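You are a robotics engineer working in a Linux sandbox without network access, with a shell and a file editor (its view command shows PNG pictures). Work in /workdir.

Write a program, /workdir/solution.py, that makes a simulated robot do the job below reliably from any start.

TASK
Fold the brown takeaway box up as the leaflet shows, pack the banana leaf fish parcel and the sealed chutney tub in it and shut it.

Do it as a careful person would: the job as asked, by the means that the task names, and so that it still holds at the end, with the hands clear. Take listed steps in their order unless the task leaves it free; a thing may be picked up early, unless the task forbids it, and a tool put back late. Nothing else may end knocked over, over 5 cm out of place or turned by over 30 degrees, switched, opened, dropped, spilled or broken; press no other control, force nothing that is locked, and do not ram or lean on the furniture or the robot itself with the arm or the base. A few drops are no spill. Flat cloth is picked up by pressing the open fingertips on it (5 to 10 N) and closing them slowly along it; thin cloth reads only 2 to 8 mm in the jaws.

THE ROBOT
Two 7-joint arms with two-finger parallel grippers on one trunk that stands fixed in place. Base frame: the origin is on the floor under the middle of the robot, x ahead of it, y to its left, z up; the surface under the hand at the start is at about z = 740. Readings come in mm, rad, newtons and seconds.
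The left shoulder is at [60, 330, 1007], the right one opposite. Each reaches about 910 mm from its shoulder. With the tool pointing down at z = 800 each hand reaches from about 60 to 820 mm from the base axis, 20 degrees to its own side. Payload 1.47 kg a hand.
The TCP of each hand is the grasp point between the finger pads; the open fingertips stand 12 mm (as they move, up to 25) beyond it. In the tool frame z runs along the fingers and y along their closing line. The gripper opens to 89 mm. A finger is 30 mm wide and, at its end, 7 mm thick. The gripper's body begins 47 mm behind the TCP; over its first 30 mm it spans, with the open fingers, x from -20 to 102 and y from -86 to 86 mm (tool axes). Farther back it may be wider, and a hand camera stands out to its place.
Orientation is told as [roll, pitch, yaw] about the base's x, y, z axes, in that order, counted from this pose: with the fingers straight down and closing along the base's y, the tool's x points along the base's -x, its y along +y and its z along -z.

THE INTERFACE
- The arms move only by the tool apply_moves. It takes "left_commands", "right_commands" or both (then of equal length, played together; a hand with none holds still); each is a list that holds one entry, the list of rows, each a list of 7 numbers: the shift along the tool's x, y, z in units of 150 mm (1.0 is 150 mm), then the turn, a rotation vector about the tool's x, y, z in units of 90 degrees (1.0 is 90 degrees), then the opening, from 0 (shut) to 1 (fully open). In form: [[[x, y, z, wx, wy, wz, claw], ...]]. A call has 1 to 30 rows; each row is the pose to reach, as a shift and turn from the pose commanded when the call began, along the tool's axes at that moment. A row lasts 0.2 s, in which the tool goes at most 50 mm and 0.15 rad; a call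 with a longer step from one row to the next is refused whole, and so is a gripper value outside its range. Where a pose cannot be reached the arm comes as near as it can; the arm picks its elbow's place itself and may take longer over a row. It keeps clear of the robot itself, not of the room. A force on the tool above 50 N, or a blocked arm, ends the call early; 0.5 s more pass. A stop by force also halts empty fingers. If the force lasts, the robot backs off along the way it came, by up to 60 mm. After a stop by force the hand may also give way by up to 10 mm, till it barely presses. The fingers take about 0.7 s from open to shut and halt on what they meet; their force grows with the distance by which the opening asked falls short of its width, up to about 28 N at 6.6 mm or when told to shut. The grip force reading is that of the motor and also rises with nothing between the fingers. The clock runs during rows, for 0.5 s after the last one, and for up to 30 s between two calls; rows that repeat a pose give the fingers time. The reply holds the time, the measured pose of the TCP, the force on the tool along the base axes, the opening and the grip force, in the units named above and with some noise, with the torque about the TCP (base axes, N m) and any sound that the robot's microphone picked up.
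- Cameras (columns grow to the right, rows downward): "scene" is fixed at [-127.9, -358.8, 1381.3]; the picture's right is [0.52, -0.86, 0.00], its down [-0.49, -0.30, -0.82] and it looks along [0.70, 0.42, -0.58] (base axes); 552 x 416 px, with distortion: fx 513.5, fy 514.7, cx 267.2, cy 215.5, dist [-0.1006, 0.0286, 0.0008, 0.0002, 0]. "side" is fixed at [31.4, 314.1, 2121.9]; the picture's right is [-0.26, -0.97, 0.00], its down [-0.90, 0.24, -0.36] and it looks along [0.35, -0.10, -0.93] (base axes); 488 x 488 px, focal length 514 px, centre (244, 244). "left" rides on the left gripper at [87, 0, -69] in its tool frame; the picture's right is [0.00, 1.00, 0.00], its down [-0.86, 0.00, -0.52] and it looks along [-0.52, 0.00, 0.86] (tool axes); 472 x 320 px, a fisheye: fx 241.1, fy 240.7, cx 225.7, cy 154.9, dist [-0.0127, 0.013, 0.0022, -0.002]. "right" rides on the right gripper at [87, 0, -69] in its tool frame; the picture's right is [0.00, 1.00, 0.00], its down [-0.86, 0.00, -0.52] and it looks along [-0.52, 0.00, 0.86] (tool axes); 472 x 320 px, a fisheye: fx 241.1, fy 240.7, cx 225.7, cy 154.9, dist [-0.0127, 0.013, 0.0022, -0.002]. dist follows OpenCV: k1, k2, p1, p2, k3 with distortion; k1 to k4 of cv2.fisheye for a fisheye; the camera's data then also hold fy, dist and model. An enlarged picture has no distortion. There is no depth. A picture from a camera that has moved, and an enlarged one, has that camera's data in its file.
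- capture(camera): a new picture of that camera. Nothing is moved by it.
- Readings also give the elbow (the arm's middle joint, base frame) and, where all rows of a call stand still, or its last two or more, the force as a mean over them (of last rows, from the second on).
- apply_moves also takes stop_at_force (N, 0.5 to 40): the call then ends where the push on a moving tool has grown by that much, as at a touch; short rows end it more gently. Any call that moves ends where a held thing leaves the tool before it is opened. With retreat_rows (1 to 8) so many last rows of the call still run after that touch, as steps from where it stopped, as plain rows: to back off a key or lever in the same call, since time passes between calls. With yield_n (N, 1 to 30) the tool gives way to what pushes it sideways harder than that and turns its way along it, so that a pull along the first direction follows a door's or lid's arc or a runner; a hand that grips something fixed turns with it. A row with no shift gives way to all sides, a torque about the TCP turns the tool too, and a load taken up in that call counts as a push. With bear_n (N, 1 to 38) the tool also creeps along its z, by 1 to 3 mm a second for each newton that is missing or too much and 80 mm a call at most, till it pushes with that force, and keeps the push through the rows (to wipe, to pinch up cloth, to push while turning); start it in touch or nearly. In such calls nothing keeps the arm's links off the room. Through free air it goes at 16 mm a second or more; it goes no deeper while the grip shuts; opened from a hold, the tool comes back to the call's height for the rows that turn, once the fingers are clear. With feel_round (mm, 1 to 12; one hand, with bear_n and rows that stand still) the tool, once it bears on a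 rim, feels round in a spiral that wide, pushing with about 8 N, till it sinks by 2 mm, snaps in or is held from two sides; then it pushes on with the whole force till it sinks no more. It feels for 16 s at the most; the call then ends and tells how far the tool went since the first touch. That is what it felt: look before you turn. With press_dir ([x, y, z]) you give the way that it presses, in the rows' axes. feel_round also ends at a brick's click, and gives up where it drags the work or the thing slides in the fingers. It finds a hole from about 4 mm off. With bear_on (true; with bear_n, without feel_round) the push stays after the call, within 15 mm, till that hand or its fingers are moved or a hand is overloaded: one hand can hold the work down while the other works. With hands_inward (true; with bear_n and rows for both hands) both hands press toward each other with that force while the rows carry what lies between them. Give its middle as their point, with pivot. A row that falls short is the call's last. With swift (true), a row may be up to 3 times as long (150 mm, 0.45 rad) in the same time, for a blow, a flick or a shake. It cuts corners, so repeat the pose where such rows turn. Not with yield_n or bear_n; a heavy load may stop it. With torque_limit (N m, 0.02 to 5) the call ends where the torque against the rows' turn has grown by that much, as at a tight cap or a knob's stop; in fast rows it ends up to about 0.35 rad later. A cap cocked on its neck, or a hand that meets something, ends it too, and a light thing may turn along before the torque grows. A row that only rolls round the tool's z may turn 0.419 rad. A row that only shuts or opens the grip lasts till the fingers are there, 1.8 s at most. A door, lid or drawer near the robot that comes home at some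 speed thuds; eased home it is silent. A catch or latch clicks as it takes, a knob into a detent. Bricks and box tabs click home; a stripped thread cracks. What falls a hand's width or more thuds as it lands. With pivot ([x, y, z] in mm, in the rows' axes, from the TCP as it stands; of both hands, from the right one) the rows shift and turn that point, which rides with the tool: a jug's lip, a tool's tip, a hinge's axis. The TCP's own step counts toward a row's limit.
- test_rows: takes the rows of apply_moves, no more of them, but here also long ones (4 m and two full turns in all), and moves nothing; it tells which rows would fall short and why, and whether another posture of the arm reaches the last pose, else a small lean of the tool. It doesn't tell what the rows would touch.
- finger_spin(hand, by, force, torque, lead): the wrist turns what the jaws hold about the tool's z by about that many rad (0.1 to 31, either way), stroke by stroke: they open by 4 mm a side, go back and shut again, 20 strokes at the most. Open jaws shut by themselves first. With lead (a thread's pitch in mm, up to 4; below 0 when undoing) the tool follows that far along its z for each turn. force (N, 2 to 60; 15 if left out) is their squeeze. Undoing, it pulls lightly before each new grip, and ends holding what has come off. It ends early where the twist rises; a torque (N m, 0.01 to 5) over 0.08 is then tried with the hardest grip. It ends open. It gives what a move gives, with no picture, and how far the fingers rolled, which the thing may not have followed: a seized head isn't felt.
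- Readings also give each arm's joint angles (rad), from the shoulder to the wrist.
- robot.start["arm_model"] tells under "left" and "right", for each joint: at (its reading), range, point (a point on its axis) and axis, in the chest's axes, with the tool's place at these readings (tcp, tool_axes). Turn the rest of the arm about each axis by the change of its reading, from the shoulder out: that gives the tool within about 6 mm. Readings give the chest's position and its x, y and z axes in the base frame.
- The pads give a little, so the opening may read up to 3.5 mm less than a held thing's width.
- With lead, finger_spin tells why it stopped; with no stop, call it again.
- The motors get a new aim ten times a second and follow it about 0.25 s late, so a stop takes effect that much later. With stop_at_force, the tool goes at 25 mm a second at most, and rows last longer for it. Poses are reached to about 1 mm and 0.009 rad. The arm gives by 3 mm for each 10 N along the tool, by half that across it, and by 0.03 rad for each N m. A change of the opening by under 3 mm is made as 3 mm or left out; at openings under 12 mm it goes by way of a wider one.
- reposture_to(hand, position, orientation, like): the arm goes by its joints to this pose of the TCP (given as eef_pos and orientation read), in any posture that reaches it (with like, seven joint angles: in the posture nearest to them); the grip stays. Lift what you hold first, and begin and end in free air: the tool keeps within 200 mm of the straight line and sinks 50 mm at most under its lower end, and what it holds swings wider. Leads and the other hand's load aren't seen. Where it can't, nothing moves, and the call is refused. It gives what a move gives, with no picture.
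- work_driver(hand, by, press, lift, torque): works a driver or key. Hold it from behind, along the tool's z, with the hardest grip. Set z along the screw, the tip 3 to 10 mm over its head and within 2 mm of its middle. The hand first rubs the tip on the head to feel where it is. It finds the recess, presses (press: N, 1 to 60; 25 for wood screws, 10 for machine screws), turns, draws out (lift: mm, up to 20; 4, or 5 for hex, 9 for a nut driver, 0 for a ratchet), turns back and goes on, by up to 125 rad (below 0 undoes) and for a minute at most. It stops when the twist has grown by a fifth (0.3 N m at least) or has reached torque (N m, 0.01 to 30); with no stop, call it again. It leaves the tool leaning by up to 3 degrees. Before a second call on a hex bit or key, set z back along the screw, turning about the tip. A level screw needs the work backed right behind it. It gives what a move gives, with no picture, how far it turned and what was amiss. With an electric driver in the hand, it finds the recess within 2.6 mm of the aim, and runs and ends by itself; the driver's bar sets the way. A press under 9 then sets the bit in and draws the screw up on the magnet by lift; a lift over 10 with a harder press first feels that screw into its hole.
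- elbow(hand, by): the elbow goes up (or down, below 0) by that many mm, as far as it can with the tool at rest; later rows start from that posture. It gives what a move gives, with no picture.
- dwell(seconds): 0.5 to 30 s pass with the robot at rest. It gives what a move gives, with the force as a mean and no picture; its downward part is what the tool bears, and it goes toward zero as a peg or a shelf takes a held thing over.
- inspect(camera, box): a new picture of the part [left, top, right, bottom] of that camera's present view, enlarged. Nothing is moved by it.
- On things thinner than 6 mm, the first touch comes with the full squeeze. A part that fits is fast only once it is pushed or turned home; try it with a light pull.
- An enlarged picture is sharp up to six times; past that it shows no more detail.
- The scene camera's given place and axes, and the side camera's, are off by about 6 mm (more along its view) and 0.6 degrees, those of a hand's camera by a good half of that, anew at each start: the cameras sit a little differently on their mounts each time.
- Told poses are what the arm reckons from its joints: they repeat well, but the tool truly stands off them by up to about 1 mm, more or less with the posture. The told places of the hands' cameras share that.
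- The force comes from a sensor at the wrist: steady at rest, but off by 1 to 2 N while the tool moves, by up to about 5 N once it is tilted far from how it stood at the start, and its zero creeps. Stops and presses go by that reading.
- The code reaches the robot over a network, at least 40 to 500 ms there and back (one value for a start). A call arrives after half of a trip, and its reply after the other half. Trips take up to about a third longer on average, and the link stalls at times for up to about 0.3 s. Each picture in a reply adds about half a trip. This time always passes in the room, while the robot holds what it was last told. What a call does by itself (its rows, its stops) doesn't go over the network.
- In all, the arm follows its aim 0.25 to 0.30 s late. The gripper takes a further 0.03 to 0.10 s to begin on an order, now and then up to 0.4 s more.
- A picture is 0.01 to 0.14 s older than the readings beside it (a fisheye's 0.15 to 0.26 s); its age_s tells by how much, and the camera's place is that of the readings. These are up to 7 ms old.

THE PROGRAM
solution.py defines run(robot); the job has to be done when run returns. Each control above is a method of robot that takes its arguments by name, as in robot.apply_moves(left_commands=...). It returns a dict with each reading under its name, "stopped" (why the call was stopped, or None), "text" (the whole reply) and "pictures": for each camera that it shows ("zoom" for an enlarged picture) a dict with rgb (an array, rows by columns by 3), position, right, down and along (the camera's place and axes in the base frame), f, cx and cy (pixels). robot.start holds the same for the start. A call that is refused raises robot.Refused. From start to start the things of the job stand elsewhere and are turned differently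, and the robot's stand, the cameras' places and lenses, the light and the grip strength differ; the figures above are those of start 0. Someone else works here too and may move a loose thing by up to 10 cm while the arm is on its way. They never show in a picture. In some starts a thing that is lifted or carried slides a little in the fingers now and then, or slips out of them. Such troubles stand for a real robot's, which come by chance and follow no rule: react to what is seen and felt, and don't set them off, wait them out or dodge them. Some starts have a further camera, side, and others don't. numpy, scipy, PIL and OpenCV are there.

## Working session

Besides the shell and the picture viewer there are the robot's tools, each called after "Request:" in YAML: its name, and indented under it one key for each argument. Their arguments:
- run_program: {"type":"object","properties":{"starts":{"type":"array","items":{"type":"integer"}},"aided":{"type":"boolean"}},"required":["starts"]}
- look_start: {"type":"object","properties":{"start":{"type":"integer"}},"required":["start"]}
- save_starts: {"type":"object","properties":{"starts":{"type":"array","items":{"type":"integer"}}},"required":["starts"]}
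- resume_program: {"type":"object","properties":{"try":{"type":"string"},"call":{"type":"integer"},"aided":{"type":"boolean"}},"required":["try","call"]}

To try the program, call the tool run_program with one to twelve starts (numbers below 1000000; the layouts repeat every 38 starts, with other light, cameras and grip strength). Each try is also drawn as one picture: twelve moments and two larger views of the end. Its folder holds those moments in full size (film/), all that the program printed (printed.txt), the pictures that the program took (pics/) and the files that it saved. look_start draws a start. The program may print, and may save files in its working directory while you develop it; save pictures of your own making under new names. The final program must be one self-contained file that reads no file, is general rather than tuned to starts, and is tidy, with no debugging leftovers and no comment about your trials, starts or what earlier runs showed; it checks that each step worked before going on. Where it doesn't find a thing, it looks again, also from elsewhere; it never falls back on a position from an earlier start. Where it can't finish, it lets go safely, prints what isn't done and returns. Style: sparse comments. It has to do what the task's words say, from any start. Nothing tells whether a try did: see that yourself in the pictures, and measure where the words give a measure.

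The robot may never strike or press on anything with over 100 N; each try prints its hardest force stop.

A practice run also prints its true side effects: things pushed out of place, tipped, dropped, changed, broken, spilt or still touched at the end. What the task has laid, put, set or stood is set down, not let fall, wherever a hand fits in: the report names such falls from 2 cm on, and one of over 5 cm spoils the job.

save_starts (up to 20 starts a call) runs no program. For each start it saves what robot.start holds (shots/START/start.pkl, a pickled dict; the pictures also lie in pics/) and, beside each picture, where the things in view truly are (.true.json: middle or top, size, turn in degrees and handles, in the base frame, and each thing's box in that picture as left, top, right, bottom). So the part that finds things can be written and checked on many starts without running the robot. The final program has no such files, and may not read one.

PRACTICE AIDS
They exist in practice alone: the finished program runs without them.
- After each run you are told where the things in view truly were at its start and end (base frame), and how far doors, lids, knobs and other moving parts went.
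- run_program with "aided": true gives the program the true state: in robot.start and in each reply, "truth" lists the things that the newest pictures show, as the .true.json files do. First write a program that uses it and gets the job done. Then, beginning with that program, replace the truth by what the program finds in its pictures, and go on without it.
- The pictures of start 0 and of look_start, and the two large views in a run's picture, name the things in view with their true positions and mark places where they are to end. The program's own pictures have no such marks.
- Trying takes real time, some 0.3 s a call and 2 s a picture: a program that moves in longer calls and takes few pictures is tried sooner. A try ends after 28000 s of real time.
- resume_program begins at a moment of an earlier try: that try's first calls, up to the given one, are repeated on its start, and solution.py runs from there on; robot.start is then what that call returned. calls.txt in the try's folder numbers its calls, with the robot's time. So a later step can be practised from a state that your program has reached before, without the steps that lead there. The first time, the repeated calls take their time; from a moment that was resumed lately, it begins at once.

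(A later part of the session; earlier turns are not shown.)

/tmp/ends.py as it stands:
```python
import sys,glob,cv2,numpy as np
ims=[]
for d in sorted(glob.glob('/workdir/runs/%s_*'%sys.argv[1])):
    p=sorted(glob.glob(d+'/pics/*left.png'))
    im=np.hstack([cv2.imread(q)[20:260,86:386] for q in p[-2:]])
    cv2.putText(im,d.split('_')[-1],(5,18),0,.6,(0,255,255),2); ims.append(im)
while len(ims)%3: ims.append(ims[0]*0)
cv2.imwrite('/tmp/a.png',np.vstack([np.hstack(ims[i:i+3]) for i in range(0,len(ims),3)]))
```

Request:
run_program:
  starts: [1014,1015,1016,1017,1018,1019,1020,1021,1022,1023,1024,1025]

```text
start 1014: the program ran to its end; ended at 857 s after 328 calls; force stops 0; side effects: none; picture: runs/066_start1014/film.png
truly, at the start (base frame, mm): brown takeaway box middle [358.0, 113.0, 741.0], turned -91.0 degrees; banana leaf fish parcel middle [484.0, -251.0, 758.0], turned -147.0 degrees; brown takeaway box inside top [360.0, 113.0, 743.0], turned -91.0 degrees; sealed chutney tub middle [432.0, -171.0, 760.0], turned -147.0 degrees; yellow napkin middle [611.0, -510.0, 746.0], its own corners [[536.0, -508.0, 741.0], [434.0, -604.0, 742.0], [621.0, -448.0, 742.0], [805.0, -443.0, 749.0]], 54% lying open; small steel tray middle [465.0, -221.0, 746.0], turned -147.0 degrees; brown takeaway box left side middle [361.0, 237.0, 741.0], turned to 0.0 degrees (shut 90.0, open 0.0); brown takeaway box left back ear middle [472.0, 235.0, 741.0], turned to 0.0 degrees (shut 90.0, open 0.0); brown takeaway box back wall middle [470.0, 111.0, 741.0], turned to -0.0 degrees (shut 90.0, open 0.0); brown takeaway box left lid wing middle [582.0, 222.0, 741.0], turned to 0.0 degrees (shut 90.0, open 0.0); brown takeaway box left front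 ear middle [248.0, 240.0, 741.0], turned to -0.0 degrees (shut 90.0, open 0.0); brown takeaway box lid middle [576.0, 109.0, 741.0], turned to 0.0 degrees (shut 90.0, open 0.0); brown takeaway box front wall middle [246.0, 116.0, 741.0], turned to -0.0 degrees (shut 90.0, open 0.0); brown takeaway box wall top middle [218.0, 116.0, 741.0], turned to -0.0 degrees (shut 90.0, open 0.0); brown takeaway box right back ear middle [466.0, -13.0, 741.0], turned to 0.0 degrees (shut 90.0, open 0.0); brown takeaway box right side middle [355.0, -11.0, 741.0], turned to 0.0 degrees (shut 90.0, open 0.0)
truly, at the end (base frame, mm): brown takeaway box middle [403.0, 62.0, 741.0], turned -82.0 degrees; banana leaf fish parcel middle [404.0, 98.0, 757.0], turned -82.0 degrees; brown takeaway box inside top [405.0, 63.0, 743.0], turned -82.0 degrees; sealed chutney tub middle [417.0, 15.0, 759.0], turned -147.0 degrees; brown takeaway box left side middle [389.0, 161.0, 767.0], turned to 89.4 degrees (shut 90.0, open 0.0); brown takeaway box left lid wing middle [394.0, 157.0, 771.0], turned to 89.8 degrees (shut 90.0, open 0.0); brown takeaway box left front ear middle [311.0, 120.0, 767.0], turned to 89.6 degrees (shut 90.0, open 0.0); small steel tray middle [465.0, -221.0, 746.0], turned -147.0 degrees; brown takeaway box left back ear middle [476.0, 145.0, 767.0], turned to 89.4 degrees (shut 90.0, open 0.0); brown takeaway box wall top middle [321.0, 51.0, 792.0], turned to 87.3 degrees (shut 90.0, open 0.0)
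truly, parts that move: brown takeaway box left side turns from 90 (shut) to 0 (open) degrees: 0 at the start, 0 to 145.8 on the way, 89.4 at the end; brown takeaway box left back ear turns from 90 (shut) to 0 (open) degrees: 0 at the start, -26.9 to 143.6 on the way, 89.4 at the end; brown takeaway box back wall turns from 90 (shut) to 0 (open) degrees: -0 at the start, -0.7 to 90.5 on the way, 87.5 at the end; brown takeaway box left lid wing turns from 90 (shut) to 0 (open) degrees: 0 at the start, 0 to 158.2 on the way, 89.8 at the end; brown takeaway box left front ear turns from 90 (shut) to 0 (open) degrees: -0 at the start, -26.9 to 147.5 on the way, 89.6 at the end; brown takeaway box lid turns from 90 (shut) to 0 (open) degrees: 0 at the start, -7.8 to 93.3 on the way, 93.3 at the end; brown takeaway box front wall turns from 90 (shut) to 0 (open) degrees: -0 at the start, -0 to 90.7 on the way, 89.4 at the end; brown takeaway box wall top turns from 90 (shut) to 0 (open) degrees: -0 at the start, -0 to 98.4 on the way, 87.3 at the end

start 1015: the program ran to its end; ended at 925 s after 321 calls; force stops 0; side effects: none; picture: runs/066_start1015/film.png
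truly, at the start (base frame, mm): brown takeaway box middle [500.0, 82.0, 741.0], turned -100.0 degrees; banana leaf fish parcel middle [586.0, -229.0, 758.0], turned 5.0 degrees; brown takeaway box inside top [502.0, 82.0, 743.0], turned -100.0 degrees; sealed chutney tub middle [594.0, -325.0, 760.0], turned 5.0 degrees; small steel tray middle [589.0, -265.0, 746.0], turned 5.0 degrees; brown takeaway box wall top middle [362.0, 107.0, 741.0], turned to -0.0 degrees (shut 90.0, open 0.0); brown takeaway box front wall middle [390.0, 102.0, 741.0], turned to -0.0 degrees (shut 90.0, open 0.0); brown takeaway box inner wall middle [335.0, 112.0, 741.0], turned to -0.0 degrees (shut 90.0, open 0.0); brown takeaway box left front ear middle [412.0, 224.0, 741.0], turned to -0.0 degrees (shut 90.0, open 0.0); yellow napkin middle [711.0, -559.0, 746.0], its own corners [[637.0, -558.0, 741.0], [534.0, -654.0, 742.0], [721.0, -497.0, 742.0], [905.0, -493.0, 749.0]], 54% lying open; brown takeaway box right front ear middle [368.0, -20.0, 741.0], turned to -0.0 degrees (shut 90.0, open 0.0); brown takeaway box left side middle [522.0, 204.0, 741.0], turned to 0.0 degrees (shut 90.0, open 0.0); brown takeaway box right back ear middle [588.0, -60.0, 741.0], turned to 0.0 degrees (shut 90.0, open 0.0); brown takeaway box right side middle [478.0, -40.0, 741.0], turned to 0.0 degrees (shut 90.0, open 0.0); brown takeaway box right lid wing middle [698.0, -69.0, 741.0], turned to 0.0 degrees (shut 90.0, open 0.0); brown takeaway box back wall middle [610.0, 62.0, 741.0], turned to -0.0 degrees (shut 90.0, open 0.0)
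truly, at the end (base frame, mm): brown takeaway box middle [403.0, 61.0, 741.0], turned -82.0 degrees; banana leaf fish parcel middle [400.0, 97.0, 757.0], turned 98.0 degrees; brown takeaway box inside top [404.0, 61.0, 743.0], turned -82.0 degrees; sealed chutney tub middle [413.0, 21.0, 759.0], turned 4.0 degrees; brown takeaway box left lid wing middle [393.0, 155.0, 772.0], turned to 89.6 degrees (shut 90.0, open 0.0); brown takeaway box left side middle [388.0, 159.0, 767.0], turned to 89.3 degrees (shut 90.0, open 0.0); brown takeaway box left front ear middle [310.0, 118.0, 767.0], turned to 89.6 degrees (shut 90.0, open 0.0); brown takeaway box left back ear middle [475.0, 143.0, 767.0], turned to 89.4 degrees (shut 90.0, open 0.0); brown takeaway box wall top middle [320.0, 49.0, 792.0], turned to 86.5 degrees (shut 90.0, open 0.0)
truly, parts that move: brown takeaway box wall top turns from 90 (shut) to 0 (open) degrees: -0 at the start, -0 to 98.4 on the way, 86.5 at the end; brown takeaway box front wall turns from 90 (shut) to 0 (open) degrees: -0 at the start, -0 to 90.8 on the way, 89.4 at the end; brown takeaway box inner wall turns from 90 (shut) to 0 (open) degrees: -0 at the start, -0 to 109.8 on the way, 92.7 at the end; brown takeaway box left front ear turns from 90 (shut) to 0 (open) degrees: -0 at the start, -27.2 to 142 on the way, 89.6 at the end; brown takeaway box right front ear turns from 90 (shut) to 0 (open) degrees: -0 at the start, -26.9 to 143.4 on the way, 89.6 at the end; brown takeaway box left side turns from 90 (shut) to 0 (open) degrees: 0 at the start, 0 to 145.9 on the way, 89.3 at the end; brown takeaway box right back ear turns from 90 (shut) to 0 (open) degrees: 0 at the start, -26.9 to 141.1 on the way, 89.4 at the end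; brown takeaway box right side turns from 90 (shut) to 0 (open) degrees: 0 at the start, 0 to 145.8 on the way, 89.3 at the end

start 1016: the program ran to its end; ended at 903 s after 311 calls; force stops 0; side effects: none; picture: runs/066_start1016/film.png
truly, at the start (base frame, mm): brown takeaway box middle [394.0, 131.0, 741.0], turned -92.0 degrees; banana leaf fish parcel middle [328.0, -192.0, 758.0], turned 137.0 degrees; brown takeaway box inside top [396.0, 131.0, 743.0], turned -92.0 degrees; sealed chutney tub middle [393.0, -122.0, 760.0], turned 137.0 degrees; brown takeaway box left back ear middle [509.0, 252.0, 741.0], turned to 0.0 degrees (shut 90.0, open 0.0); brown takeaway box back wall middle [506.0, 128.0, 741.0], turned to -0.0 degrees (shut 90.0, open 0.0); brown takeaway box left side middle [398.0, 255.0, 741.0], turned to 0.0 degrees (shut 90.0, open 0.0); brown takeaway box left lid wing middle [619.0, 238.0, 741.0], turned to 0.0 degrees (shut 90.0, open 0.0); brown takeaway box lid middle [612.0, 124.0, 741.0], turned to 0.0 degrees (shut 90.0, open 0.0); brown takeaway box left front ear middle [286.0, 259.0, 741.0], turned to -0.0 degrees (shut 90.0, open 0.0); brown takeaway box right back ear middle [501.0, 4.0, 741.0], turned to 0.0 degrees (shut 90.0, open 0.0); brown takeaway box front wall middle [282.0, 135.0, 741.0], turned to -0.0 degrees (shut 90.0, open 0.0); brown takeaway box right side middle [390.0, 7.0, 741.0], turned to 0.0 degrees (shut 90.0, open 0.0); small steel tray middle [352.0, -166.0, 746.0], turned 137.0 degrees; brown takeaway box right lid wing middle [611.0, 10.0, 741.0], turned to 0.0 degrees (shut 90.0, open 0.0); brown takeaway box lid flap middle [714.0, 121.0, 741.0], turned to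 0.0 degrees (shut 90.0, open 0.0)
truly, at the end (base frame, mm): brown takeaway box middle [404.0, 71.0, 741.0], turned -82.0 degrees; banana leaf fish parcel middle [405.0, 107.0, 757.0], turned 98.0 degrees; brown takeaway box inside top [405.0, 71.0, 743.0], turned -82.0 degrees; sealed chutney tub middle [416.0, 27.0, 759.0], turned 137.0 degrees; brown takeaway box left lid wing middle [395.0, 165.0, 772.0], turned to 90.0 degrees (shut 90.0, open 0.0); brown takeaway box left side middle [390.0, 170.0, 767.0], turned to 89.3 degrees (shut 90.0, open 0.0); brown takeaway box left front ear middle [312.0, 129.0, 767.0], turned to 89.6 degrees (shut 90.0, open 0.0); small steel tray middle [352.0, -166.0, 746.0], turned 137.0 degrees; brown takeaway box left back ear middle [477.0, 153.0, 767.0], turned to 89.4 degrees (shut 90.0, open 0.0); brown takeaway box wall top middle [321.0, 60.0, 792.0], turned to 87.1 degrees (shut 90.0, open 0.0); brown takeaway box lid middle [411.0, 72.0, 792.0], turned to 92.3 degrees (shut 90.0, open 0.0); brown takeaway box lid flap middle [329.0, 61.0, 772.0], turned to 87.4 degrees (shut 90.0, open 0.0)
truly, parts that move: brown takeaway box left back ear turns from 90 (shut) to 0 (open) degrees: 0 at the start, -27.9 to 142.4 on the way, 89.4 at the end; brown takeaway box back wall turns from 90 (shut) to 0 (open) degrees: -0 at the start, -0.6 to 90.5 on the way, 87.4 at the end; brown takeaway box left side turns from 90 (shut) to 0 (open) degrees: 0 at the start, 0 to 146.5 on the way, 89.3 at the end; brown takeaway box left lid wing turns from 90 (shut) to 0 (open) degrees: 0 at the start, 0 to 158.2 on the way, 90 at the end; brown takeaway box lid turns from 90 (shut) to 0 (open) degrees: 0 at the start, -9.1 to 92.3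 on the way, 92.3 at the end; brown takeaway box left front ear turns from 90 (shut) to 0 (open) degrees: -0 at the start, -27.9 to 143.9 on the way, 89.6 at the end; brown takeaway box right back ear turns from 90 (shut) to 0 (open) degrees: 0 at the start, -26.6 to 140.3 on the way, 89.4 at the end; brown takeaway box front wall turns from 90 (shut) to 0 (open) degrees: -0 at the start, -0 to 90.7 on the way, 89.4 at the end

start 1017: the program ran to its end; ended at 900 s after 322 calls; force stops 0; side effects: none; picture: runs/066_start1017/film.png
truly, at the start (base frame, mm): brown takeaway box middle [540.0, 143.0, 741.0], turned -127.0 degrees; banana leaf fish parcel middle [526.0, -130.0, 758.0], turned -23.0 degrees; brown takeaway box inside top [541.0, 142.0, 743.0], turned -127.0 degrees; sealed chutney tub middle [488.0, -218.0, 760.0], turned -23.0 degrees; brown takeaway box front wall middle [451.0, 211.0, 741.0], turned to -0.0 degrees (shut 90.0, open 0.0); brown takeaway box wall top middle [428.0, 228.0, 741.0], turned to -0.0 degrees (shut 90.0, open 0.0); brown takeaway box inner wall middle [406.0, 245.0, 741.0], turned to -0.0 degrees (shut 90.0, open 0.0); brown takeaway box left front ear middle [525.0, 310.0, 741.0], turned to -0.0 degrees (shut 90.0, open 0.0); brown takeaway box right front ear middle [375.0, 113.0, 741.0], turned to -0.0 degrees (shut 90.0, open 0.0); brown takeaway box left side middle [615.0, 242.0, 741.0], turned to 0.0 degrees (shut 90.0, open 0.0); brown takeaway box right side middle [465.0, 44.0, 741.0], turned to 0.0 degrees (shut 90.0, open 0.0); small steel tray middle [512.0, -163.0, 746.0], turned -23.0 degrees; brown takeaway box back wall middle [629.0, 76.0, 741.0], turned to -0.0 degrees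 (shut 90.0, open 0.0); brown takeaway box right back ear middle [553.0, -23.0, 741.0], turned to 0.0 degrees (shut 90.0, open 0.0); brown takeaway box left back ear middle [703.0, 175.0, 741.0], turned to 0.0 degrees (shut 90.0, open 0.0); brown takeaway box right lid wing middle [647.0, -81.0, 741.0], turned to 0.0 degrees (shut 90.0, open 0.0)
truly, at the end (base frame, mm): brown takeaway box middle [401.0, 63.0, 741.0], turned -82.0 degrees; banana leaf fish parcel middle [395.0, 95.0, 757.0], turned 98.0 degrees; brown takeaway box inside top [403.0, 63.0, 743.0], turned -82.0 degrees; sealed chutney tub middle [411.0, 18.0, 759.0], turned -22.0 degrees; brown takeaway box left side middle [387.0, 161.0, 767.0], turned to 89.4 degrees (shut 90.0, open 0.0); brown takeaway box left lid wing middle [392.0, 157.0, 771.0], turned to 90.3 degrees (shut 90.0, open 0.0); brown takeaway box left front ear middle [308.0, 120.0, 767.0], turned to 89.6 degrees (shut 90.0, open 0.0); brown takeaway box left back ear middle [474.0, 145.0, 767.0], turned to 89.4 degrees (shut 90.0, open 0.0); brown takeaway box wall top middle [318.0, 51.0, 792.0], turned to 85.9 degrees (shut 90.0, open 0.0)
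truly, parts that move: brown takeaway box front wall turns from 90 (shut) to 0 (open) degrees: -0 at the start, -0 to 90.7 on the way, 89.4 at the end; brown takeaway box wall top turns from 90 (shut) to 0 (open) degrees: -0 at the start, -0 to 98.3 on the way, 85.9 at the end; brown takeaway box inner wall turns from 90 (shut) to 0 (open) degrees: -0 at the start, -0 to 109.7 on the way, 93.2 at the end; brown takeaway box left front ear turns from 90 (shut) to 0 (open) degrees: -0 at the start, -27.1 to 143.3 on the way, 89.6 at the end; brown takeaway box right front ear turns from 90 (shut) to 0 (open) degrees: -0 at the start, -25.7 to 148.2 on the way, 89.6 at the end; brown takeaway box left side turns from 90 (shut) to 0 (open) degrees: 0 at the start, 0 to 145.9 on the way, 89.4 at the end; brown takeaway box right side turns from 90 (shut) to 0 (open) degrees: 0 at the start, 0 to 145.4 on the way, 89.6 at the end; brown takeaway box back wall turns from 90 (shut) to 0 (open) degrees: -0 at the start, -0.8 to 90.5 on the way, 87.5 at the end

start 1018: the program ran to its end; ended at 915 s after 313 calls; force stops 0; side effects: none; picture: runs/066_start1018/film.png
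truly, at the start (base frame, mm): brown takeaway box middle [500.0, 201.0, 741.0], turned -111.0 degrees; banana leaf fish parcel middle [412.0, -98.0, 758.0], turned 122.0 degrees; brown takeaway box inside top [501.0, 200.0, 743.0], turned -111.0 degrees; sealed chutney tub middle [493.0, -48.0, 760.0], turned 122.0 degrees; small steel tray middle [442.0, -79.0, 746.0], turned 122.0 degrees; brown takeaway box left front ear middle [439.0, 356.0, 741.0], turned to -0.0 degrees (shut 90.0, open 0.0); brown takeaway box front wall middle [395.0, 240.0, 741.0], turned to -0.0 degrees (shut 90.0, open 0.0); brown takeaway box wall top middle [369.0, 250.0, 741.0], turned to -0.0 degrees (shut 90.0, open 0.0); brown takeaway box left side middle [544.0, 317.0, 741.0], turned to 0.0 degrees (shut 90.0, open 0.0); brown takeaway box inner wall middle [343.0, 260.0, 741.0], turned to -0.0 degrees (shut 90.0, open 0.0); brown takeaway box right back ear middle [560.0, 45.0, 741.0], turned to 0.0 degrees (shut 90.0, open 0.0); brown takeaway box right side middle [456.0, 84.0, 741.0], turned to 0.0 degrees (shut 90.0, open 0.0); brown takeaway box right lid wing middle [667.0, 16.0, 741.0], turned to 0.0 degrees (shut 90.0, open 0.0); brown takeaway box right front ear middle [351.0, 124.0, 741.0], turned to -0.0 degrees (shut 90.0, open 0.0); brown takeaway box left back ear middle [648.0, 277.0, 741.0], turned to 0.0 degrees (shut 90.0, open 0.0); brown takeaway box back wall middle [604.0, 161.0, 741.0], turned to -0.0 degrees (shut 90.0, open 0.0)
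truly, at the end (base frame, mm): brown takeaway box middle [384.0, 123.0, 741.0], turned -78.0 degrees; banana leaf fish parcel middle [380.0, 158.0, 757.0], turned 102.0 degrees; brown takeaway box inside top [385.0, 123.0, 743.0], turned -78.0 degrees; sealed chutney tub middle [399.0, 80.0, 759.0], turned 122.0 degrees; brown takeaway box left lid wing middle [367.0, 216.0, 771.0], turned to 89.8 degrees (shut 90.0, open 0.0); brown takeaway box left side middle [362.0, 220.0, 767.0], turned to 89.4 degrees (shut 90.0, open 0.0); brown takeaway box left front ear middle [287.0, 173.0, 767.0], turned to 89.6 degrees (shut 90.0, open 0.0); brown takeaway box left back ear middle [450.0, 210.0, 767.0], turned to 89.4 degrees (shut 90.0, open 0.0); brown takeaway box wall top middle [302.0, 105.0, 792.0], turned to 86.5 degrees (shut 90.0, open 0.0); brown takeaway box lid middle [391.0, 124.0, 791.0], turned to 92.9 degrees (shut 90.0, open 0.0); brown takeaway box lid flap middle [310.0, 107.0, 770.0], turned to 86.7 degrees (shut 90.0, open 0.0); brown takeaway box inner wall middle [306.0, 106.0, 767.0], turned to 92.7 degrees (shut 90.0, open 0.0); brown takeaway box front wall middle [299.0, 104.0, 767.0], turned to 89.4 degrees (shut 90.0, open 0.0); brown takeaway box back wall middle [469.0, 141.0, 767.0], turned to 87.5 degrees (shut 90.0, open 0.0)
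truly, parts that move: brown takeaway box left front ear turns from 90 (shut) to 0 (open) degrees: -0 at the start, -26.5 to 144.7 on the way, 89.6 at the end; brown takeaway box front wall turns from 90 (shut) to 0 (open) degrees: -0 at the start, -0 to 90.6 on the way, 89.4 at the end; brown takeaway box wall top turns from 90 (shut) to 0 (open) degrees: -0 at the start, -0 to 98.3 on the way, 86.5 at the end; brown takeaway box left side turns from 90 (shut) to 0 (open) degrees: 0 at the start, 0 to 145.7 on the way, 89.4 at the end; brown takeaway box inner wall turns from 90 (shut) to 0 (open) degrees: -0 at the start, -0 to 109.2 on the way, 92.7 at the end; brown takeaway box right back ear turns from 90 (shut) to 0 (open) degrees: 0 at the start, -27.9 to 141.2 on the way, 89.4 at the end; brown takeaway box right side turns from 90 (shut) to 0 (open) degrees: 0 at the start, 0 to 146.6 on the way, 89.4 at the end; brown takeaway box right lid wing turns from 90 (shut) to 0 (open) degrees: 0 at the start, 0 to 157 on the way, 92.8 at the end

start 1019: the program ran to its end; ended at 864 s after 313 calls; force stops 0; side effects: none; picture: runs/066_start1019/film.png
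truly, at the start (base frame, mm): brown takeaway box middle [469.0, 96.0, 741.0], turned -94.0 degrees; banana leaf fish parcel middle [418.0, -178.0, 758.0], turned 65.0 degrees; brown takeaway box inside top [471.0, 96.0, 743.0], turned -94.0 degrees; sealed chutney tub middle [505.0, -218.0, 760.0], turned 65.0 degrees; brown takeaway box left side middle [478.0, 220.0, 741.0], turned to 0.0 degrees (shut 90.0, open 0.0); brown takeaway box front wall middle [358.0, 104.0, 741.0], turned to -0.0 degrees (shut 90.0, open 0.0); brown takeaway box left front ear middle [366.0, 228.0, 741.0], turned to -0.0 degrees (shut 90.0, open 0.0); brown takeaway box wall top middle [330.0, 107.0, 741.0], turned to -0.0 degrees (shut 90.0, open 0.0); brown takeaway box inner wall middle [302.0, 109.0, 741.0], turned to -0.0 degrees (shut 90.0, open 0.0); brown takeaway box back wall middle [581.0, 88.0, 741.0], turned to -0.0 degrees (shut 90.0, open 0.0); brown takeaway box left back ear middle [589.0, 212.0, 741.0], turned to 0.0 degrees (shut 90.0, open 0.0); small steel tray middle [451.0, -193.0, 746.0], turned 65.0 degrees; brown takeaway box right side middle [460.0, -28.0, 741.0], turned to 0.0 degrees (shut 90.0, open 0.0); brown takeaway box right front ear middle [348.0, -19.0, 741.0], turned to -0.0 degrees (shut 90.0, open 0.0); brown takeaway box right back ear middle [571.0, -35.0, 741.0], turned to 0.0 degrees (shut 90.0, open 0.0); brown takeaway box lid middle [687.0, 80.0, 741.0], turned to 0.0 degrees (shut 90.0, open 0.0)
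truly, at the end (base frame, mm): brown takeaway box middle [405.0, 62.0, 741.0], turned -82.0 degrees; banana leaf fish parcel middle [408.0, 98.0, 757.0], turned 98.0 degrees; brown takeaway box inside top [406.0, 62.0, 743.0], turned -82.0 degrees; sealed chutney tub middle [416.0, 14.0, 759.0], turned 66.0 degrees; brown takeaway box left side middle [391.0, 160.0, 767.0], turned to 89.3 degrees (shut 90.0, open 0.0); brown takeaway box left lid wing middle [395.0, 156.0, 772.0], turned to 90.1 degrees (shut 90.0, open 0.0); brown takeaway box left front ear middle [312.0, 120.0, 767.0], turned to 89.6 degrees (shut 90.0, open 0.0); small steel tray middle [451.0, -193.0, 746.0], turned 65.0 degrees; brown takeaway box left back ear middle [477.0, 144.0, 767.0], turned to 89.5 degrees (shut 90.0, open 0.0); brown takeaway box wall top middle [322.0, 50.0, 792.0], turned to 85.6 degrees (shut 90.0, open 0.0)
truly, parts that move: brown takeaway box left side turns from 90 (shut) to 0 (open) degrees: 0 at the start, 0 to 144.8 on the way, 89.3 at the end; brown takeaway box front wall turns from 90 (shut) to 0 (open) degrees: -0 at the start, -0 to 90.6 on the way, 89.4 at the end; brown takeaway box left front ear turns from 90 (shut) to 0 (open) degrees: -0 at the start, -23.9 to 144.6 on the way, 89.6 at the end; brown takeaway box wall top turns from 90 (shut) to 0 (open) degrees: -0 at the start, -0 to 98.3 on the way, 85.6 at the end; brown takeaway box inner wall turns from 90 (shut) to 0 (open) degrees: -0 at the start, -0 to 110.2 on the way, 93.6 at the end; brown takeaway box back wall turns from 90 (shut) to 0 (open) degrees: -0 at the start, -1.4 to 90.5 on the way, 87.5 at the end; brown takeaway box left back ear turns from 90 (shut) to 0 (open) degrees: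 0 at the start, -23.9 to 145.7 on the way, 89.5 at the end; brown takeaway box right side turns from 90 (shut) to 0 (open) degrees: 0 at the start, 0 to 146.6 on the way, 89.3 at the end

start 1020: the program ran to its end; ended at 157 s after 62 calls; force stops 0; side effects: none; picture: runs/066_start1020/film.png
truly, at the start (base frame, mm): brown takeaway box middle [486.0, 147.0, 741.0], turned -124.0 degrees; banana leaf fish parcel middle [409.0, -207.0, 758.0], turned -170.0 degrees; brown takeaway box inside top [488.0, 146.0, 743.0], turned -124.0 degrees; sealed chutney tub middle [393.0, -113.0, 760.0], turned -170.0 degrees; small steel tray middle [403.0, -172.0, 746.0], turned -170.0 degrees; brown takeaway box left front ear middle [463.0, 313.0, 741.0], turned to -0.0 degrees (shut 90.0, open 0.0); brown takeaway box left side middle [556.0, 249.0, 741.0], turned to 0.0 degrees (shut 90.0, open 0.0); brown takeaway box right back ear middle [508.0, -18.0, 741.0], turned to 0.0 degrees (shut 90.0, open 0.0); brown takeaway box left back ear middle [648.0, 186.0, 741.0], turned to 0.0 degrees (shut 90.0, open 0.0); brown takeaway box front wall middle [394.0, 210.0, 741.0], turned to -0.0 degrees (shut 90.0, open 0.0); brown takeaway box right lid wing middle [605.0, -72.0, 741.0], turned to 0.0 degrees (shut 90.0, open 0.0); brown takeaway box wall top middle [371.0, 226.0, 741.0], turned to -0.0 degrees (shut 90.0, open 0.0); brown takeaway box right side middle [416.0, 44.0, 741.0], turned to 0.0 degrees (shut 90.0, open 0.0); brown takeaway box inner wall middle [348.0, 242.0, 741.0], turned to -0.0 degrees (shut 90.0, open 0.0); brown takeaway box back wall middle [579.0, 84.0, 741.0], turned to -0.0 degrees (shut 90.0, open 0.0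); brown takeaway box right front ear middle [323.0, 108.0, 741.0], turned to -0.0 degrees (shut 90.0, open 0.0)
truly, at the end (base frame, mm): brown takeaway box middle [486.0, 147.0, 741.0], turned -124.0 degrees; banana leaf fish parcel middle [409.0, -207.0, 758.0], turned -170.0 degrees; brown takeaway box inside top [487.0, 146.0, 743.0], turned -124.0 degrees; sealed chutney tub middle [393.0, -113.0, 760.0], turned -170.0 degrees; brown takeaway box inner wall middle [347.0, 241.0, 742.0], turned to -0.0 degrees (shut 90.0, open 0.0); brown takeaway box wall top middle [370.0, 226.0, 742.0], turned to -0.0 degrees (shut 90.0, open 0.0); brown takeaway box left front ear middle [463.0, 312.0, 742.0], turned to -0.0 degrees (shut 90.0, open 0.0); brown takeaway box front wall middle [394.0, 210.0, 742.0], turned to 0.0 degrees (shut 90.0, open 0.0); small steel tray middle [403.0, -172.0, 746.0], turned -170.0 degrees; brown takeaway box right front ear middle [323.0, 108.0, 742.0], turned to 0.0 degrees (shut 90.0, open 0.0); brown takeaway box left side middle [556.0, 249.0, 742.0], turned to 0.0 degrees (shut 90.0, open 0.0)
truly, parts that move: brown takeaway box left front ear turns from 90 (shut) to 0 (open) degrees: -0 at the start, -0 to -0 on the way, -0 at the end; brown takeaway box left side turns from 90 (shut) to 0 (open) degrees: 0 at the start, 0 to 0 on the way, 0 at the end; brown takeaway box right back ear turns from 90 (shut) to 0 (open) degrees: 0 at the start, 0 to 0.1 on the way, 0.1 at the end; brown takeaway box left back ear turns from 90 (shut) to 0 (open) degrees: 0 at the start, 0 to 0 on the way, 0 at the end; brown takeaway box front wall turns from 90 (shut) to 0 (open) degrees: -0 at the start, -0 to -0 on the way, 0 at the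 end; brown takeaway box right lid wing turns from 90 (shut) to 0 (open) degrees: 0 at the start, 0 to 0 on the way, 0 at the end; brown takeaway box wall top turns from 90 (shut) to 0 (open) degrees: -0 at the start, -0 to -0 on the way, -0 at the end; brown takeaway box right side turns from 90 (shut) to 0 (open) degrees: 0 at the start, 0 to 0.1 on the way, 0.1 at the end
first side: no bare table beside the card
first side: no bare table beside the card
first side: no bare table beside the card
Not done: first side, second side, left ears, right ears, front roll, front wall, flap, left wing, right wing, back wall, parcel, tub, lid

start 1021: the program ran to its end; ended at 835 s after 321 calls; force stops 0; side effects: none; picture: runs/066_start1021/film.png
truly, at the start (base frame, mm): brown takeaway box middle [509.0, 191.0, 741.0], turned -67.0 degrees; banana leaf fish parcel middle [468.0, -90.0, 758.0], turned 42.0 degrees; brown takeaway box inside top [510.0, 192.0, 743.0], turned -67.0 degrees; sealed chutney tub middle [533.0, -161.0, 760.0], turned 42.0 degrees; brown takeaway box front wall middle [406.0, 147.0, 741.0], turned to -0.0 degrees (shut 90.0, open 0.0); brown takeaway box wall top middle [380.0, 136.0, 741.0], turned to -0.0 degrees (shut 90.0, open 0.0); brown takeaway box inner wall middle [355.0, 124.0, 741.0], turned to -0.0 degrees (shut 90.0, open 0.0); brown takeaway box left front ear middle [356.0, 260.0, 741.0], turned to -0.0 degrees (shut 90.0, open 0.0); brown takeaway box right front ear middle [455.0, 33.0, 741.0], turned to -0.0 degrees (shut 90.0, open 0.0); brown takeaway box left side middle [459.0, 305.0, 741.0], turned to 0.0 degrees (shut 90.0, open 0.0); brown takeaway box right side middle [558.0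, 77.0, 741.0], turned to 0.0 degrees (shut 90.0, open 0.0); small steel tray middle [492.0, -116.0, 746.0], turned 42.0 degrees; brown takeaway box back wall middle [611.0, 236.0, 741.0], turned to -0.0 degrees (shut 90.0, open 0.0); brown takeaway box left back ear middle [562.0, 349.0, 741.0], turned to 0.0 degrees (shut 90.0, open 0.0); brown takeaway box right back ear middle [660.0, 122.0, 741.0], turned to 0.0 degrees (shut 90.0, open 0.0); brown takeaway box lid middle [709.0, 278.0, 741.0], turned to 0.0 degrees (shut 90.0, open 0.0)
truly, at the end (base frame, mm): brown takeaway box middle [392.0, 103.0, 741.0], turned -78.0 degrees; banana leaf fish parcel middle [389.0, 140.0, 757.0], turned 102.0 degrees; brown takeaway box inside top [394.0, 103.0, 743.0], turned -78.0 degrees; sealed chutney tub middle [406.0, 59.0, 759.0], turned 42.0 degrees; brown takeaway box left lid wing middle [376.0, 196.0, 773.0], turned to 90.0 degrees (shut 90.0, open 0.0); brown takeaway box left side middle [371.0, 200.0, 767.0], turned to 89.2 degrees (shut 90.0, open 0.0); brown takeaway box left front ear middle [296.0, 154.0, 767.0], turned to 89.6 degrees (shut 90.0, open 0.0); brown takeaway box left back ear middle [459.0, 190.0, 767.0], turned to 89.4 degrees (shut 90.0, open 0.0); brown takeaway box wall top middle [311.0, 85.0, 792.0], turned to 85.8 degrees (shut 90.0, open 0.0); brown takeaway box lid middle [399.0, 105.0, 792.0], turned to 92.2 degrees (shut 90.0, open 0.0); brown takeaway box lid flap middle [319.0, 87.0, 772.0], turned to 87.4 degrees (shut 90.0, open 0.0); brown takeaway box inner wall middle [314.0, 86.0, 767.0], turned to 93.3 degrees (shut 90.0, open 0.0); brown takeaway box front wall middle [307.0, 85.0, 767.0], turned to 89.4 degrees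 (shut 90.0, open 0.0)
truly, parts that move: brown takeaway box front wall turns from 90 (shut) to 0 (open) degrees: -0 at the start, -0 to 90.8 on the way, 89.4 at the end; brown takeaway box wall top turns from 90 (shut) to 0 (open) degrees: -0 at the start, -0 to 98.4 on the way, 85.8 at the end; brown takeaway box inner wall turns from 90 (shut) to 0 (open) degrees: -0 at the start, -0 to 109.9 on the way, 93.3 at the end; brown takeaway box left front ear turns from 90 (shut) to 0 (open) degrees: -0 at the start, -26 to 146.9 on the way, 89.6 at the end; brown takeaway box right front ear turns from 90 (shut) to 0 (open) degrees: -0 at the start, -24 to 140.3 on the way, 89.6 at the end; brown takeaway box left side turns from 90 (shut) to 0 (open) degrees: 0 at the start, 0 to 145.5 on the way, 89.2 at the end; brown takeaway box right side turns from 90 (shut) to 0 (open) degrees: 0 at the start, 0 to 144.8 on the way, 89.2 at the end; brown takeaway box back wall turns from 90 (shut) to 0 (open) degrees: -0 at the start, -1.3 to 90.5 on the way, 87.4 at the end

start 1022: the program ran to its end; ended at 1010 s after 322 calls; force stops 0; side effects: none; picture: runs/066_start1022/film.png
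truly, at the start (base frame, mm): brown takeaway box middle [491.0, 210.0, 741.0], turned -105.0 degrees; banana leaf fish parcel middle [493.0, -121.0, 758.0], turned -46.0 degrees; brown takeaway box inside top [493.0, 209.0, 743.0], turned -105.0 degrees; sealed chutney tub middle [425.0, -188.0, 760.0], turned -46.0 degrees; small steel tray middle [468.0, -146.0, 746.0], turned -46.0 degrees; brown takeaway box left side middle [523.0, 330.0, 741.0], turned to 0.0 degrees (shut 90.0, open 0.0); brown takeaway box left back ear middle [630.0, 302.0, 741.0], turned to 0.0 degrees (shut 90.0, open 0.0); brown takeaway box back wall middle [600.0, 182.0, 741.0], turned to -0.0 degrees (shut 90.0, open 0.0); brown takeaway box left front ear middle [414.0, 358.0, 741.0], turned to -0.0 degrees (shut 90.0, open 0.0); brown takeaway box front wall middle [383.0, 238.0, 741.0], turned to -0.0 degrees (shut 90.0, open 0.0); brown takeaway box wall top middle [356.0, 245.0, 741.0], turned to -0.0 degrees (shut 90.0, open 0.0); brown takeaway box left lid wing middle [734.0, 264.0, 741.0], turned to 0.0 degrees (shut 90.0, open 0.0); brown takeaway box right side middle [460.0, 89.0, 741.0], turned to 0.0 degrees (shut 90.0, open 0.0); brown takeaway box lid middle [703.0, 155.0, 741.0], turned to 0.0 degrees (shut 90.0, open 0.0); brown takeaway box right back ear middle [568.0, 62.0, 741.0], turned to 0.0 degrees (shut 90.0, open 0.0); brown takeaway box inner wall middle [329.0, 252.0, 741.0], turned to -0.0 degrees (shut 90.0, open 0.0)
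truly, at the end (base frame, mm): brown takeaway box middle [403.0, 70.0, 741.0], turned -82.0 degrees; banana leaf fish parcel middle [401.0, 107.0, 757.0], turned -82.0 degrees; brown takeaway box inside top [404.0, 70.0, 743.0], turned -82.0 degrees; sealed chutney tub middle [414.0, 26.0, 759.0], turned -46.0 degrees; brown takeaway box left lid wing middle [393.0, 164.0, 772.0], turned to 89.9 degrees (shut 90.0, open 0.0); brown takeaway box left side middle [389.0, 168.0, 767.0], turned to 89.2 degrees (shut 90.0, open 0.0); brown takeaway box left front ear middle [310.0, 127.0, 767.0], turned to 89.6 degrees (shut 90.0, open 0.0); brown takeaway box left back ear middle [475.0, 152.0, 767.0], turned to 89.4 degrees (shut 90.0, open 0.0); brown takeaway box wall top middle [320.0, 58.0, 792.0], turned to 85.6 degrees (shut 90.0, open 0.0); brown takeaway box lid middle [410.0, 71.0, 792.0], turned to 92.5 degrees (shut 90.0, open 0.0)
truly, parts that move: brown takeaway box left side turns from 90 (shut) to 0 (open) degrees: 0 at the start, 0 to 146.5 on the way, 89.2 at the end; brown takeaway box left back ear turns from 90 (shut) to 0 (open) degrees: 0 at the start, -27.9 to 145.4 on the way, 89.4 at the end; brown takeaway box back wall turns from 90 (shut) to 0 (open) degrees: -0 at the start, -1.4 to 90.5 on the way, 87.5 at the end; brown takeaway box left front ear turns from 90 (shut) to 0 (open) degrees: -0 at the start, -27.9 to 147.6 on the way, 89.6 at the end; brown takeaway box front wall turns from 90 (shut) to 0 (open) degrees: -0 at the start, -0 to 90.6 on the way, 89.4 at the end; brown takeaway box wall top turns from 90 (shut) to 0 (open) degrees: -0 at the start, -0 to 98.4 on the way, 85.6 at the end; brown takeaway box left lid wing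 turns from 90 (shut) to 0 (open) degrees: 0 at the start, 0 to 154.6 on the way, 89.9 at the end; brown takeaway box right side turns from 90 (shut) to 0 (open) degrees: 0 at the start, 0 to 146.7 on the way, 89.3 at the end

start 1023: the program ran to its end; ended at 934 s after 323 calls; force stops 0; side effects: none; picture: runs/066_start1023/film.png
truly, at the start (base frame, mm): brown takeaway box middle [518.0, 197.0, 741.0], turned -136.0 degrees; banana leaf fish parcel middle [471.0, -124.0, 758.0], turned -69.0 degrees; brown takeaway box inside top [519.0, 196.0, 743.0], turned -136.0 degrees; sealed chutney tub middle [381.0, -158.0, 760.0], turned -69.0 degrees; brown takeaway box front wall middle [440.0, 277.0, 741.0], turned to -0.0 degrees (shut 90.0, open 0.0); small steel tray middle [437.0, -137.0, 746.0], turned -69.0 degrees; brown takeaway box wall top middle [420.0, 298.0, 741.0], turned to -0.0 degrees (shut 90.0, open 0.0); brown takeaway box inner wall middle [401.0, 318.0, 741.0], turned to -0.0 degrees (shut 90.0, open 0.0); brown takeaway box left front ear middle [529.0, 364.0, 741.0], turned to -0.0 degrees (shut 90.0, open 0.0); brown takeaway box right front ear middle [351.0, 192.0, 741.0], turned to -0.0 degrees (shut 90.0, open 0.0); brown takeaway box left side middle [607.0, 284.0, 741.0], turned to 0.0 degrees (shut 90.0, open 0.0); brown takeaway box right side middle [429.0, 111.0, 741.0], turned to 0.0 degrees (shut 90.0, open 0.0); brown takeaway box right back ear middle [506.0, 31.0, 741.0], turned to 0.0 degrees (shut 90.0, open 0.0); brown takeaway box right lid wing middle [591.0, -41.0, 741.0], turned to 0.0 degrees (shut 90.0, open 0.0); brown takeaway box back wall middle [596.0, 117.0, 741.0], turned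 to -0.0 degrees (shut 90.0, open 0.0); brown takeaway box left back ear middle [684.0, 204.0, 741.0], turned to 0.0 degrees (shut 90.0, open 0.0)
truly, at the end (base frame, mm): brown takeaway box middle [402.0, 61.0, 741.0], turned -83.0 degrees; banana leaf fish parcel middle [402.0, 95.0, 757.0], turned -83.0 degrees; brown takeaway box inside top [404.0, 61.0, 743.0], turned -83.0 degrees; sealed chutney tub middle [412.0, 14.0, 759.0], turned -69.0 degrees; brown takeaway box left side middle [390.0, 159.0, 767.0], turned to 89.3 degrees (shut 90.0, open 0.0); brown takeaway box left lid wing middle [395.0, 155.0, 771.0], turned to 90.0 degrees (shut 90.0, open 0.0); brown takeaway box left front ear middle [311.0, 120.0, 767.0], turned to 89.6 degrees (shut 90.0, open 0.0); brown takeaway box left back ear middle [476.0, 142.0, 767.0], turned to 89.4 degrees (shut 90.0, open 0.0); brown takeaway box wall top middle [319.0, 51.0, 792.0], turned to 86.7 degrees (shut 90.0, open 0.0)
truly, parts that move: brown takeaway box front wall turns from 90 (shut) to 0 (open) degrees: -0 at the start, -0 to 90.8 on the way, 89.4 at the end; brown takeaway box wall top turns from 90 (shut) to 0 (open) degrees: -0 at the start, -0 to 98.4 on the way, 86.7 at the end; brown takeaway box inner wall turns from 90 (shut) to 0 (open) degrees: -0 at the start, -0 to 108.7 on the way, 92.5 at the end; brown takeaway box left front ear turns from 90 (shut) to 0 (open) degrees: -0 at the start, -25.6 to 142.5 on the way, 89.6 at the end; brown takeaway box right front ear turns from 90 (shut) to 0 (open) degrees: -0 at the start, -27.4 to 146.1 on the way, 89.6 at the end; brown takeaway box left side turns from 90 (shut) to 0 (open) degrees: 0 at the start, 0 to 145.4 on the way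, 89.3 at the end; brown takeaway box right side turns from 90 (shut) to 0 (open) degrees: 0 at the start, 0 to 146 on the way, 89.3 at the end; brown takeaway box right back ear turns from 90 (shut) to 0 (open) degrees: 0 at the start, -27.3 to 141.2 on the way, 89.4 at the end

start 1024: the program ran to its end; ended at 837 s after 313 calls; force stops 0; side effects: none; picture: runs/066_start1024/film.png
truly, at the start (base frame, mm): brown takeaway box middle [366.0, 66.0, 741.0], turned -89.0 degrees; banana leaf fish parcel middle [380.0, -231.0, 758.0], turned 41.0 degrees; brown takeaway box inside top [368.0, 66.0, 743.0], turned -89.0 degrees; sealed chutney tub middle [443.0, -304.0, 760.0], turned 41.0 degrees; small steel tray middle [403.0, -258.0, 746.0], turned 41.0 degrees; brown takeaway box back wall middle [478.0, 67.0, 741.0], turned to -0.0 degrees (shut 90.0, open 0.0); brown takeaway box left back ear middle [476.0, 191.0, 741.0], turned to 0.0 degrees (shut 90.0, open 0.0); brown takeaway box lid middle [584.0, 68.0, 741.0], turned to 0.0 degrees (shut 90.0, open 0.0); brown takeaway box left side middle [365.0, 190.0, 741.0], turned to 0.0 degrees (shut 90.0, open 0.0); brown takeaway box right back ear middle [479.0, -57.0, 741.0], turned to 0.0 degrees (shut 90.0, open 0.0); brown takeaway box left lid wing middle [587.0, 182.0, 741.0], turned to 0.0 degrees (shut 90.0, open 0.0); brown takeaway box right side middle [367.0, -59.0, 741.0], turned to 0.0 degrees (shut 90.0, open 0.0); brown takeaway box right lid wing middle [589.0, -46.0, 741.0], turned to 0.0 degrees (shut 90.0, open 0.0); brown takeaway box front wall middle [254.0, 65.0, 741.0], turned to -0.0 degrees (shut 90.0, open 0.0); brown takeaway box left front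 ear middle [253.0, 189.0, 741.0], turned to -0.0 degrees (shut 90.0, open 0.0); brown takeaway box wall top middle [226.0, 64.0, 741.0], turned to -0.0 degrees (shut 90.0, open 0.0)
truly, at the end (base frame, mm): brown takeaway box middle [402.0, 61.0, 741.0], turned -82.0 degrees; banana leaf fish parcel middle [403.0, 98.0, 757.0], turned 98.0 degrees; brown takeaway box inside top [404.0, 62.0, 743.0], turned -82.0 degrees; sealed chutney tub middle [413.0, 14.0, 759.0], turned 41.0 degrees; small steel tray middle [403.0, -258.0, 746.0], turned 41.0 degrees; brown takeaway box left lid wing middle [392.0, 155.0, 772.0], turned to 90.0 degrees (shut 90.0, open 0.0); brown takeaway box left side middle [388.0, 159.0, 767.0], turned to 89.8 degrees (shut 90.0, open 0.0); brown takeaway box left front ear middle [310.0, 119.0, 767.0], turned to 89.6 degrees (shut 90.0, open 0.0); takeaway box leaflet middle [636.0, 457.0, 873.0], turned -95.0 degrees; brown takeaway box left back ear middle [475.0, 143.0, 767.0], turned to 89.4 degrees (shut 90.0, open 0.0); brown takeaway box wall top middle [319.0, 49.0, 792.0], turned to 88.3 degrees (shut 90.0, open 0.0)
truly, parts that move: brown takeaway box back wall turns from 90 (shut) to 0 (open) degrees: -0 at the start, -0.2 to 90.5 on the way, 87.5 at the end; brown takeaway box left back ear turns from 90 (shut) to 0 (open) degrees: 0 at the start, -39.5 to 144 on the way, 89.4 at the end; brown takeaway box lid turns from 90 (shut) to 0 (open) degrees: 0 at the start, -6.3 to 92.5 on the way, 92.5 at the end; brown takeaway box left side turns from 90 (shut) to 0 (open) degrees: 0 at the start, 0 to 149.4 on the way, 89.8 at the end; brown takeaway box right back ear turns from 90 (shut) to 0 (open) degrees: 0 at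 the start, -27.9 to 145 on the way, 89.4 at the end; brown takeaway box left lid wing turns from 90 (shut) to 0 (open) degrees: 0 at the start, 0 to 156.6 on the way, 90 at the end; brown takeaway box right side turns from 90 (shut) to 0 (open) degrees: 0 at the start, 0 to 146.7 on the way, 89.8 at the end; brown takeaway box right lid wing turns from 90 (shut) to 0 (open) degrees: 0 at the start, 0 to 158.5 on the way, 93.6 at the end

start 1025: the program ran to its end; ended at 950 s after 325 calls; force stops 0; side effects: none; picture: runs/066_start1025/film.png
truly, at the start (base frame, mm): brown takeaway box middle [476.0, 155.0, 741.0], turned -106.0 degrees; banana leaf fish parcel middle [595.0, -138.0, 758.0], turned -101.0 degrees; brown takeaway box inside top [477.0, 155.0, 743.0], turned -106.0 degrees; sealed chutney tub middle [501.0, -119.0, 760.0], turned -101.0 degrees; brown takeaway box left side middle [509.0, 275.0, 741.0], turned to 0.0 degrees (shut 90.0, open 0.0); brown takeaway box back wall middle [583.0, 125.0, 741.0], turned to -0.0 degrees (shut 90.0, open 0.0); brown takeaway box front wall middle [368.0, 185.0, 741.0], turned to -0.0 degrees (shut 90.0, open 0.0); brown takeaway box left back ear middle [616.0, 244.0, 741.0], turned to 0.0 degrees (shut 90.0, open 0.0); brown takeaway box left front ear middle [401.0, 305.0, 741.0], turned to -0.0 degrees (shut 90.0, open 0.0); brown takeaway box wall top middle [341.0, 193.0, 741.0], turned to -0.0 degrees (shut 90.0, open 0.0); brown takeaway box inner wall middle [314.0, 200.0, 741.0], turned to -0.0 degrees (shut 90.0, open 0.0); brown takeaway box right side middle [442.0, 35.0, 741.0], turned to 0.0 degrees (shut 90.0, open 0.0); small steel tray middle [559.0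, -131.0, 746.0], turned -101.0 degrees; brown takeaway box right back ear middle [549.0, 6.0, 741.0], turned to 0.0 degrees (shut 90.0, open 0.0); brown takeaway box right front ear middle [334.0, 66.0, 741.0], turned to -0.0 degrees (shut 90.0, open 0.0); brown takeaway box lid middle [686.0, 96.0, 741.0], turned to 0.0 degrees (shut 90.0, open 0.0)
truly, at the end (base frame, mm): brown takeaway box middle [404.0, 70.0, 741.0], turned -82.0 degrees; banana leaf fish parcel middle [406.0, 108.0, 757.0], turned -82.0 degrees; brown takeaway box inside top [406.0, 71.0, 743.0], turned -82.0 degrees; sealed chutney tub middle [415.0, 25.0, 759.0], turned -107.0 degrees; brown takeaway box left lid wing middle [395.0, 165.0, 772.0], turned to 89.7 degrees (shut 90.0, open 0.0); brown takeaway box left side middle [391.0, 169.0, 767.0], turned to 89.2 degrees (shut 90.0, open 0.0); brown takeaway box left front ear middle [312.0, 128.0, 767.0], turned to 89.6 degrees (shut 90.0, open 0.0); brown takeaway box left back ear middle [477.0, 152.0, 767.0], turned to 89.4 degrees (shut 90.0, open 0.0); brown takeaway box wall top middle [321.0, 59.0, 792.0], turned to 86.7 degrees (shut 90.0, open 0.0); brown takeaway box lid middle [411.0, 71.0, 792.0], turned to 92.4 degrees (shut 90.0, open 0.0)
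truly, parts that move: brown takeaway box left side turns from 90 (shut) to 0 (open) degrees: 0 at the start, 0 to 146.7 on the way, 89.2 at the end; brown takeaway box back wall turns from 90 (shut) to 0 (open) degrees: -0 at the start, -1 to 90.5 on the way, 87.4 at the end; brown takeaway box front wall turns from 90 (shut) to 0 (open) degrees: -0 at the start, -0 to 90.6 on the way, 89.4 at the end; brown takeaway box left back ear turns from 90 (shut) to 0 (open) degrees: 0 at the start, -27.9 to 140.8 on the way, 89.4 at the end; brown takeaway box left front ear turns from 90 (shut) to 0 (open) degrees: -0 at the start, -27.9 to 143.9 on the way, 89.6 at the end; brown takeaway box wall top turns from 90 (shut) to 0 (open) degrees: -0 at the start, -0 to 98.4 on the way, 86.7 at the end; brown takeaway box inner wall turns from 90 (shut) to 0 (open) degrees: -0 at the start, -0 to 109.3 on the way, 92.5 at the end; brown takeaway box right side turns from 90 (shut) to 0 (open) degrees: 0 at the start, 0 to 146.1 on the way, 89.2 at the end
```

```bash
cd /workdir; python3 /tmp/ends.py 066; ls runs/066_start1020; sed -n 18,34p runs/066_start1020/calls.txt | cut -c1-260; grep -h 'touch_down' runs/065_*/log.txt runs/06[23]_*/log.txt | python3 -c "
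import sys,re,numpy as np
z=[]
for l in sys.stdin:
    for m in re.finditer(r'[LR]\[([^\]]*)\] F\[([^\]]*)\]',l):
        p=np.array(m.group(1).split(),float); F=np.array(m.group(2).split(),float)
        if F[2]<15: z.append((p[2],F[2]))
z=np.array(z); print(len(z)); print(np.percentile(z,[0,1,5,50,95,99,100],axis=0).T)"
```

```text
calls.txt
film
film.png
pics
printed.txt
solution.py
18 40.9 s apply_moves
19 41.9 s apply_moves
20 42.1 s capture
21 49.3 s apply_moves
22 52.0 s apply_moves
23 54.0 s reposture_to
24 56.0 s apply_moves
25 58.3 s apply_moves
26 60.0 s apply_moves
27 61.4 s apply_moves
28 63.7 s apply_moves
29 66.8 s apply_moves
30 68.2 s apply_moves
31 70.5 s apply_moves
32 78.0 s apply_moves
33 81.2 s apply_moves
34 82.5 s apply_moves
177
[[-0.7   -0.5   -0.4    0.1    1.1    2.06  13.2  ]
 [ 0.6    1.276  1.7    3.6    6.5    7.368 12.4  ]]
```

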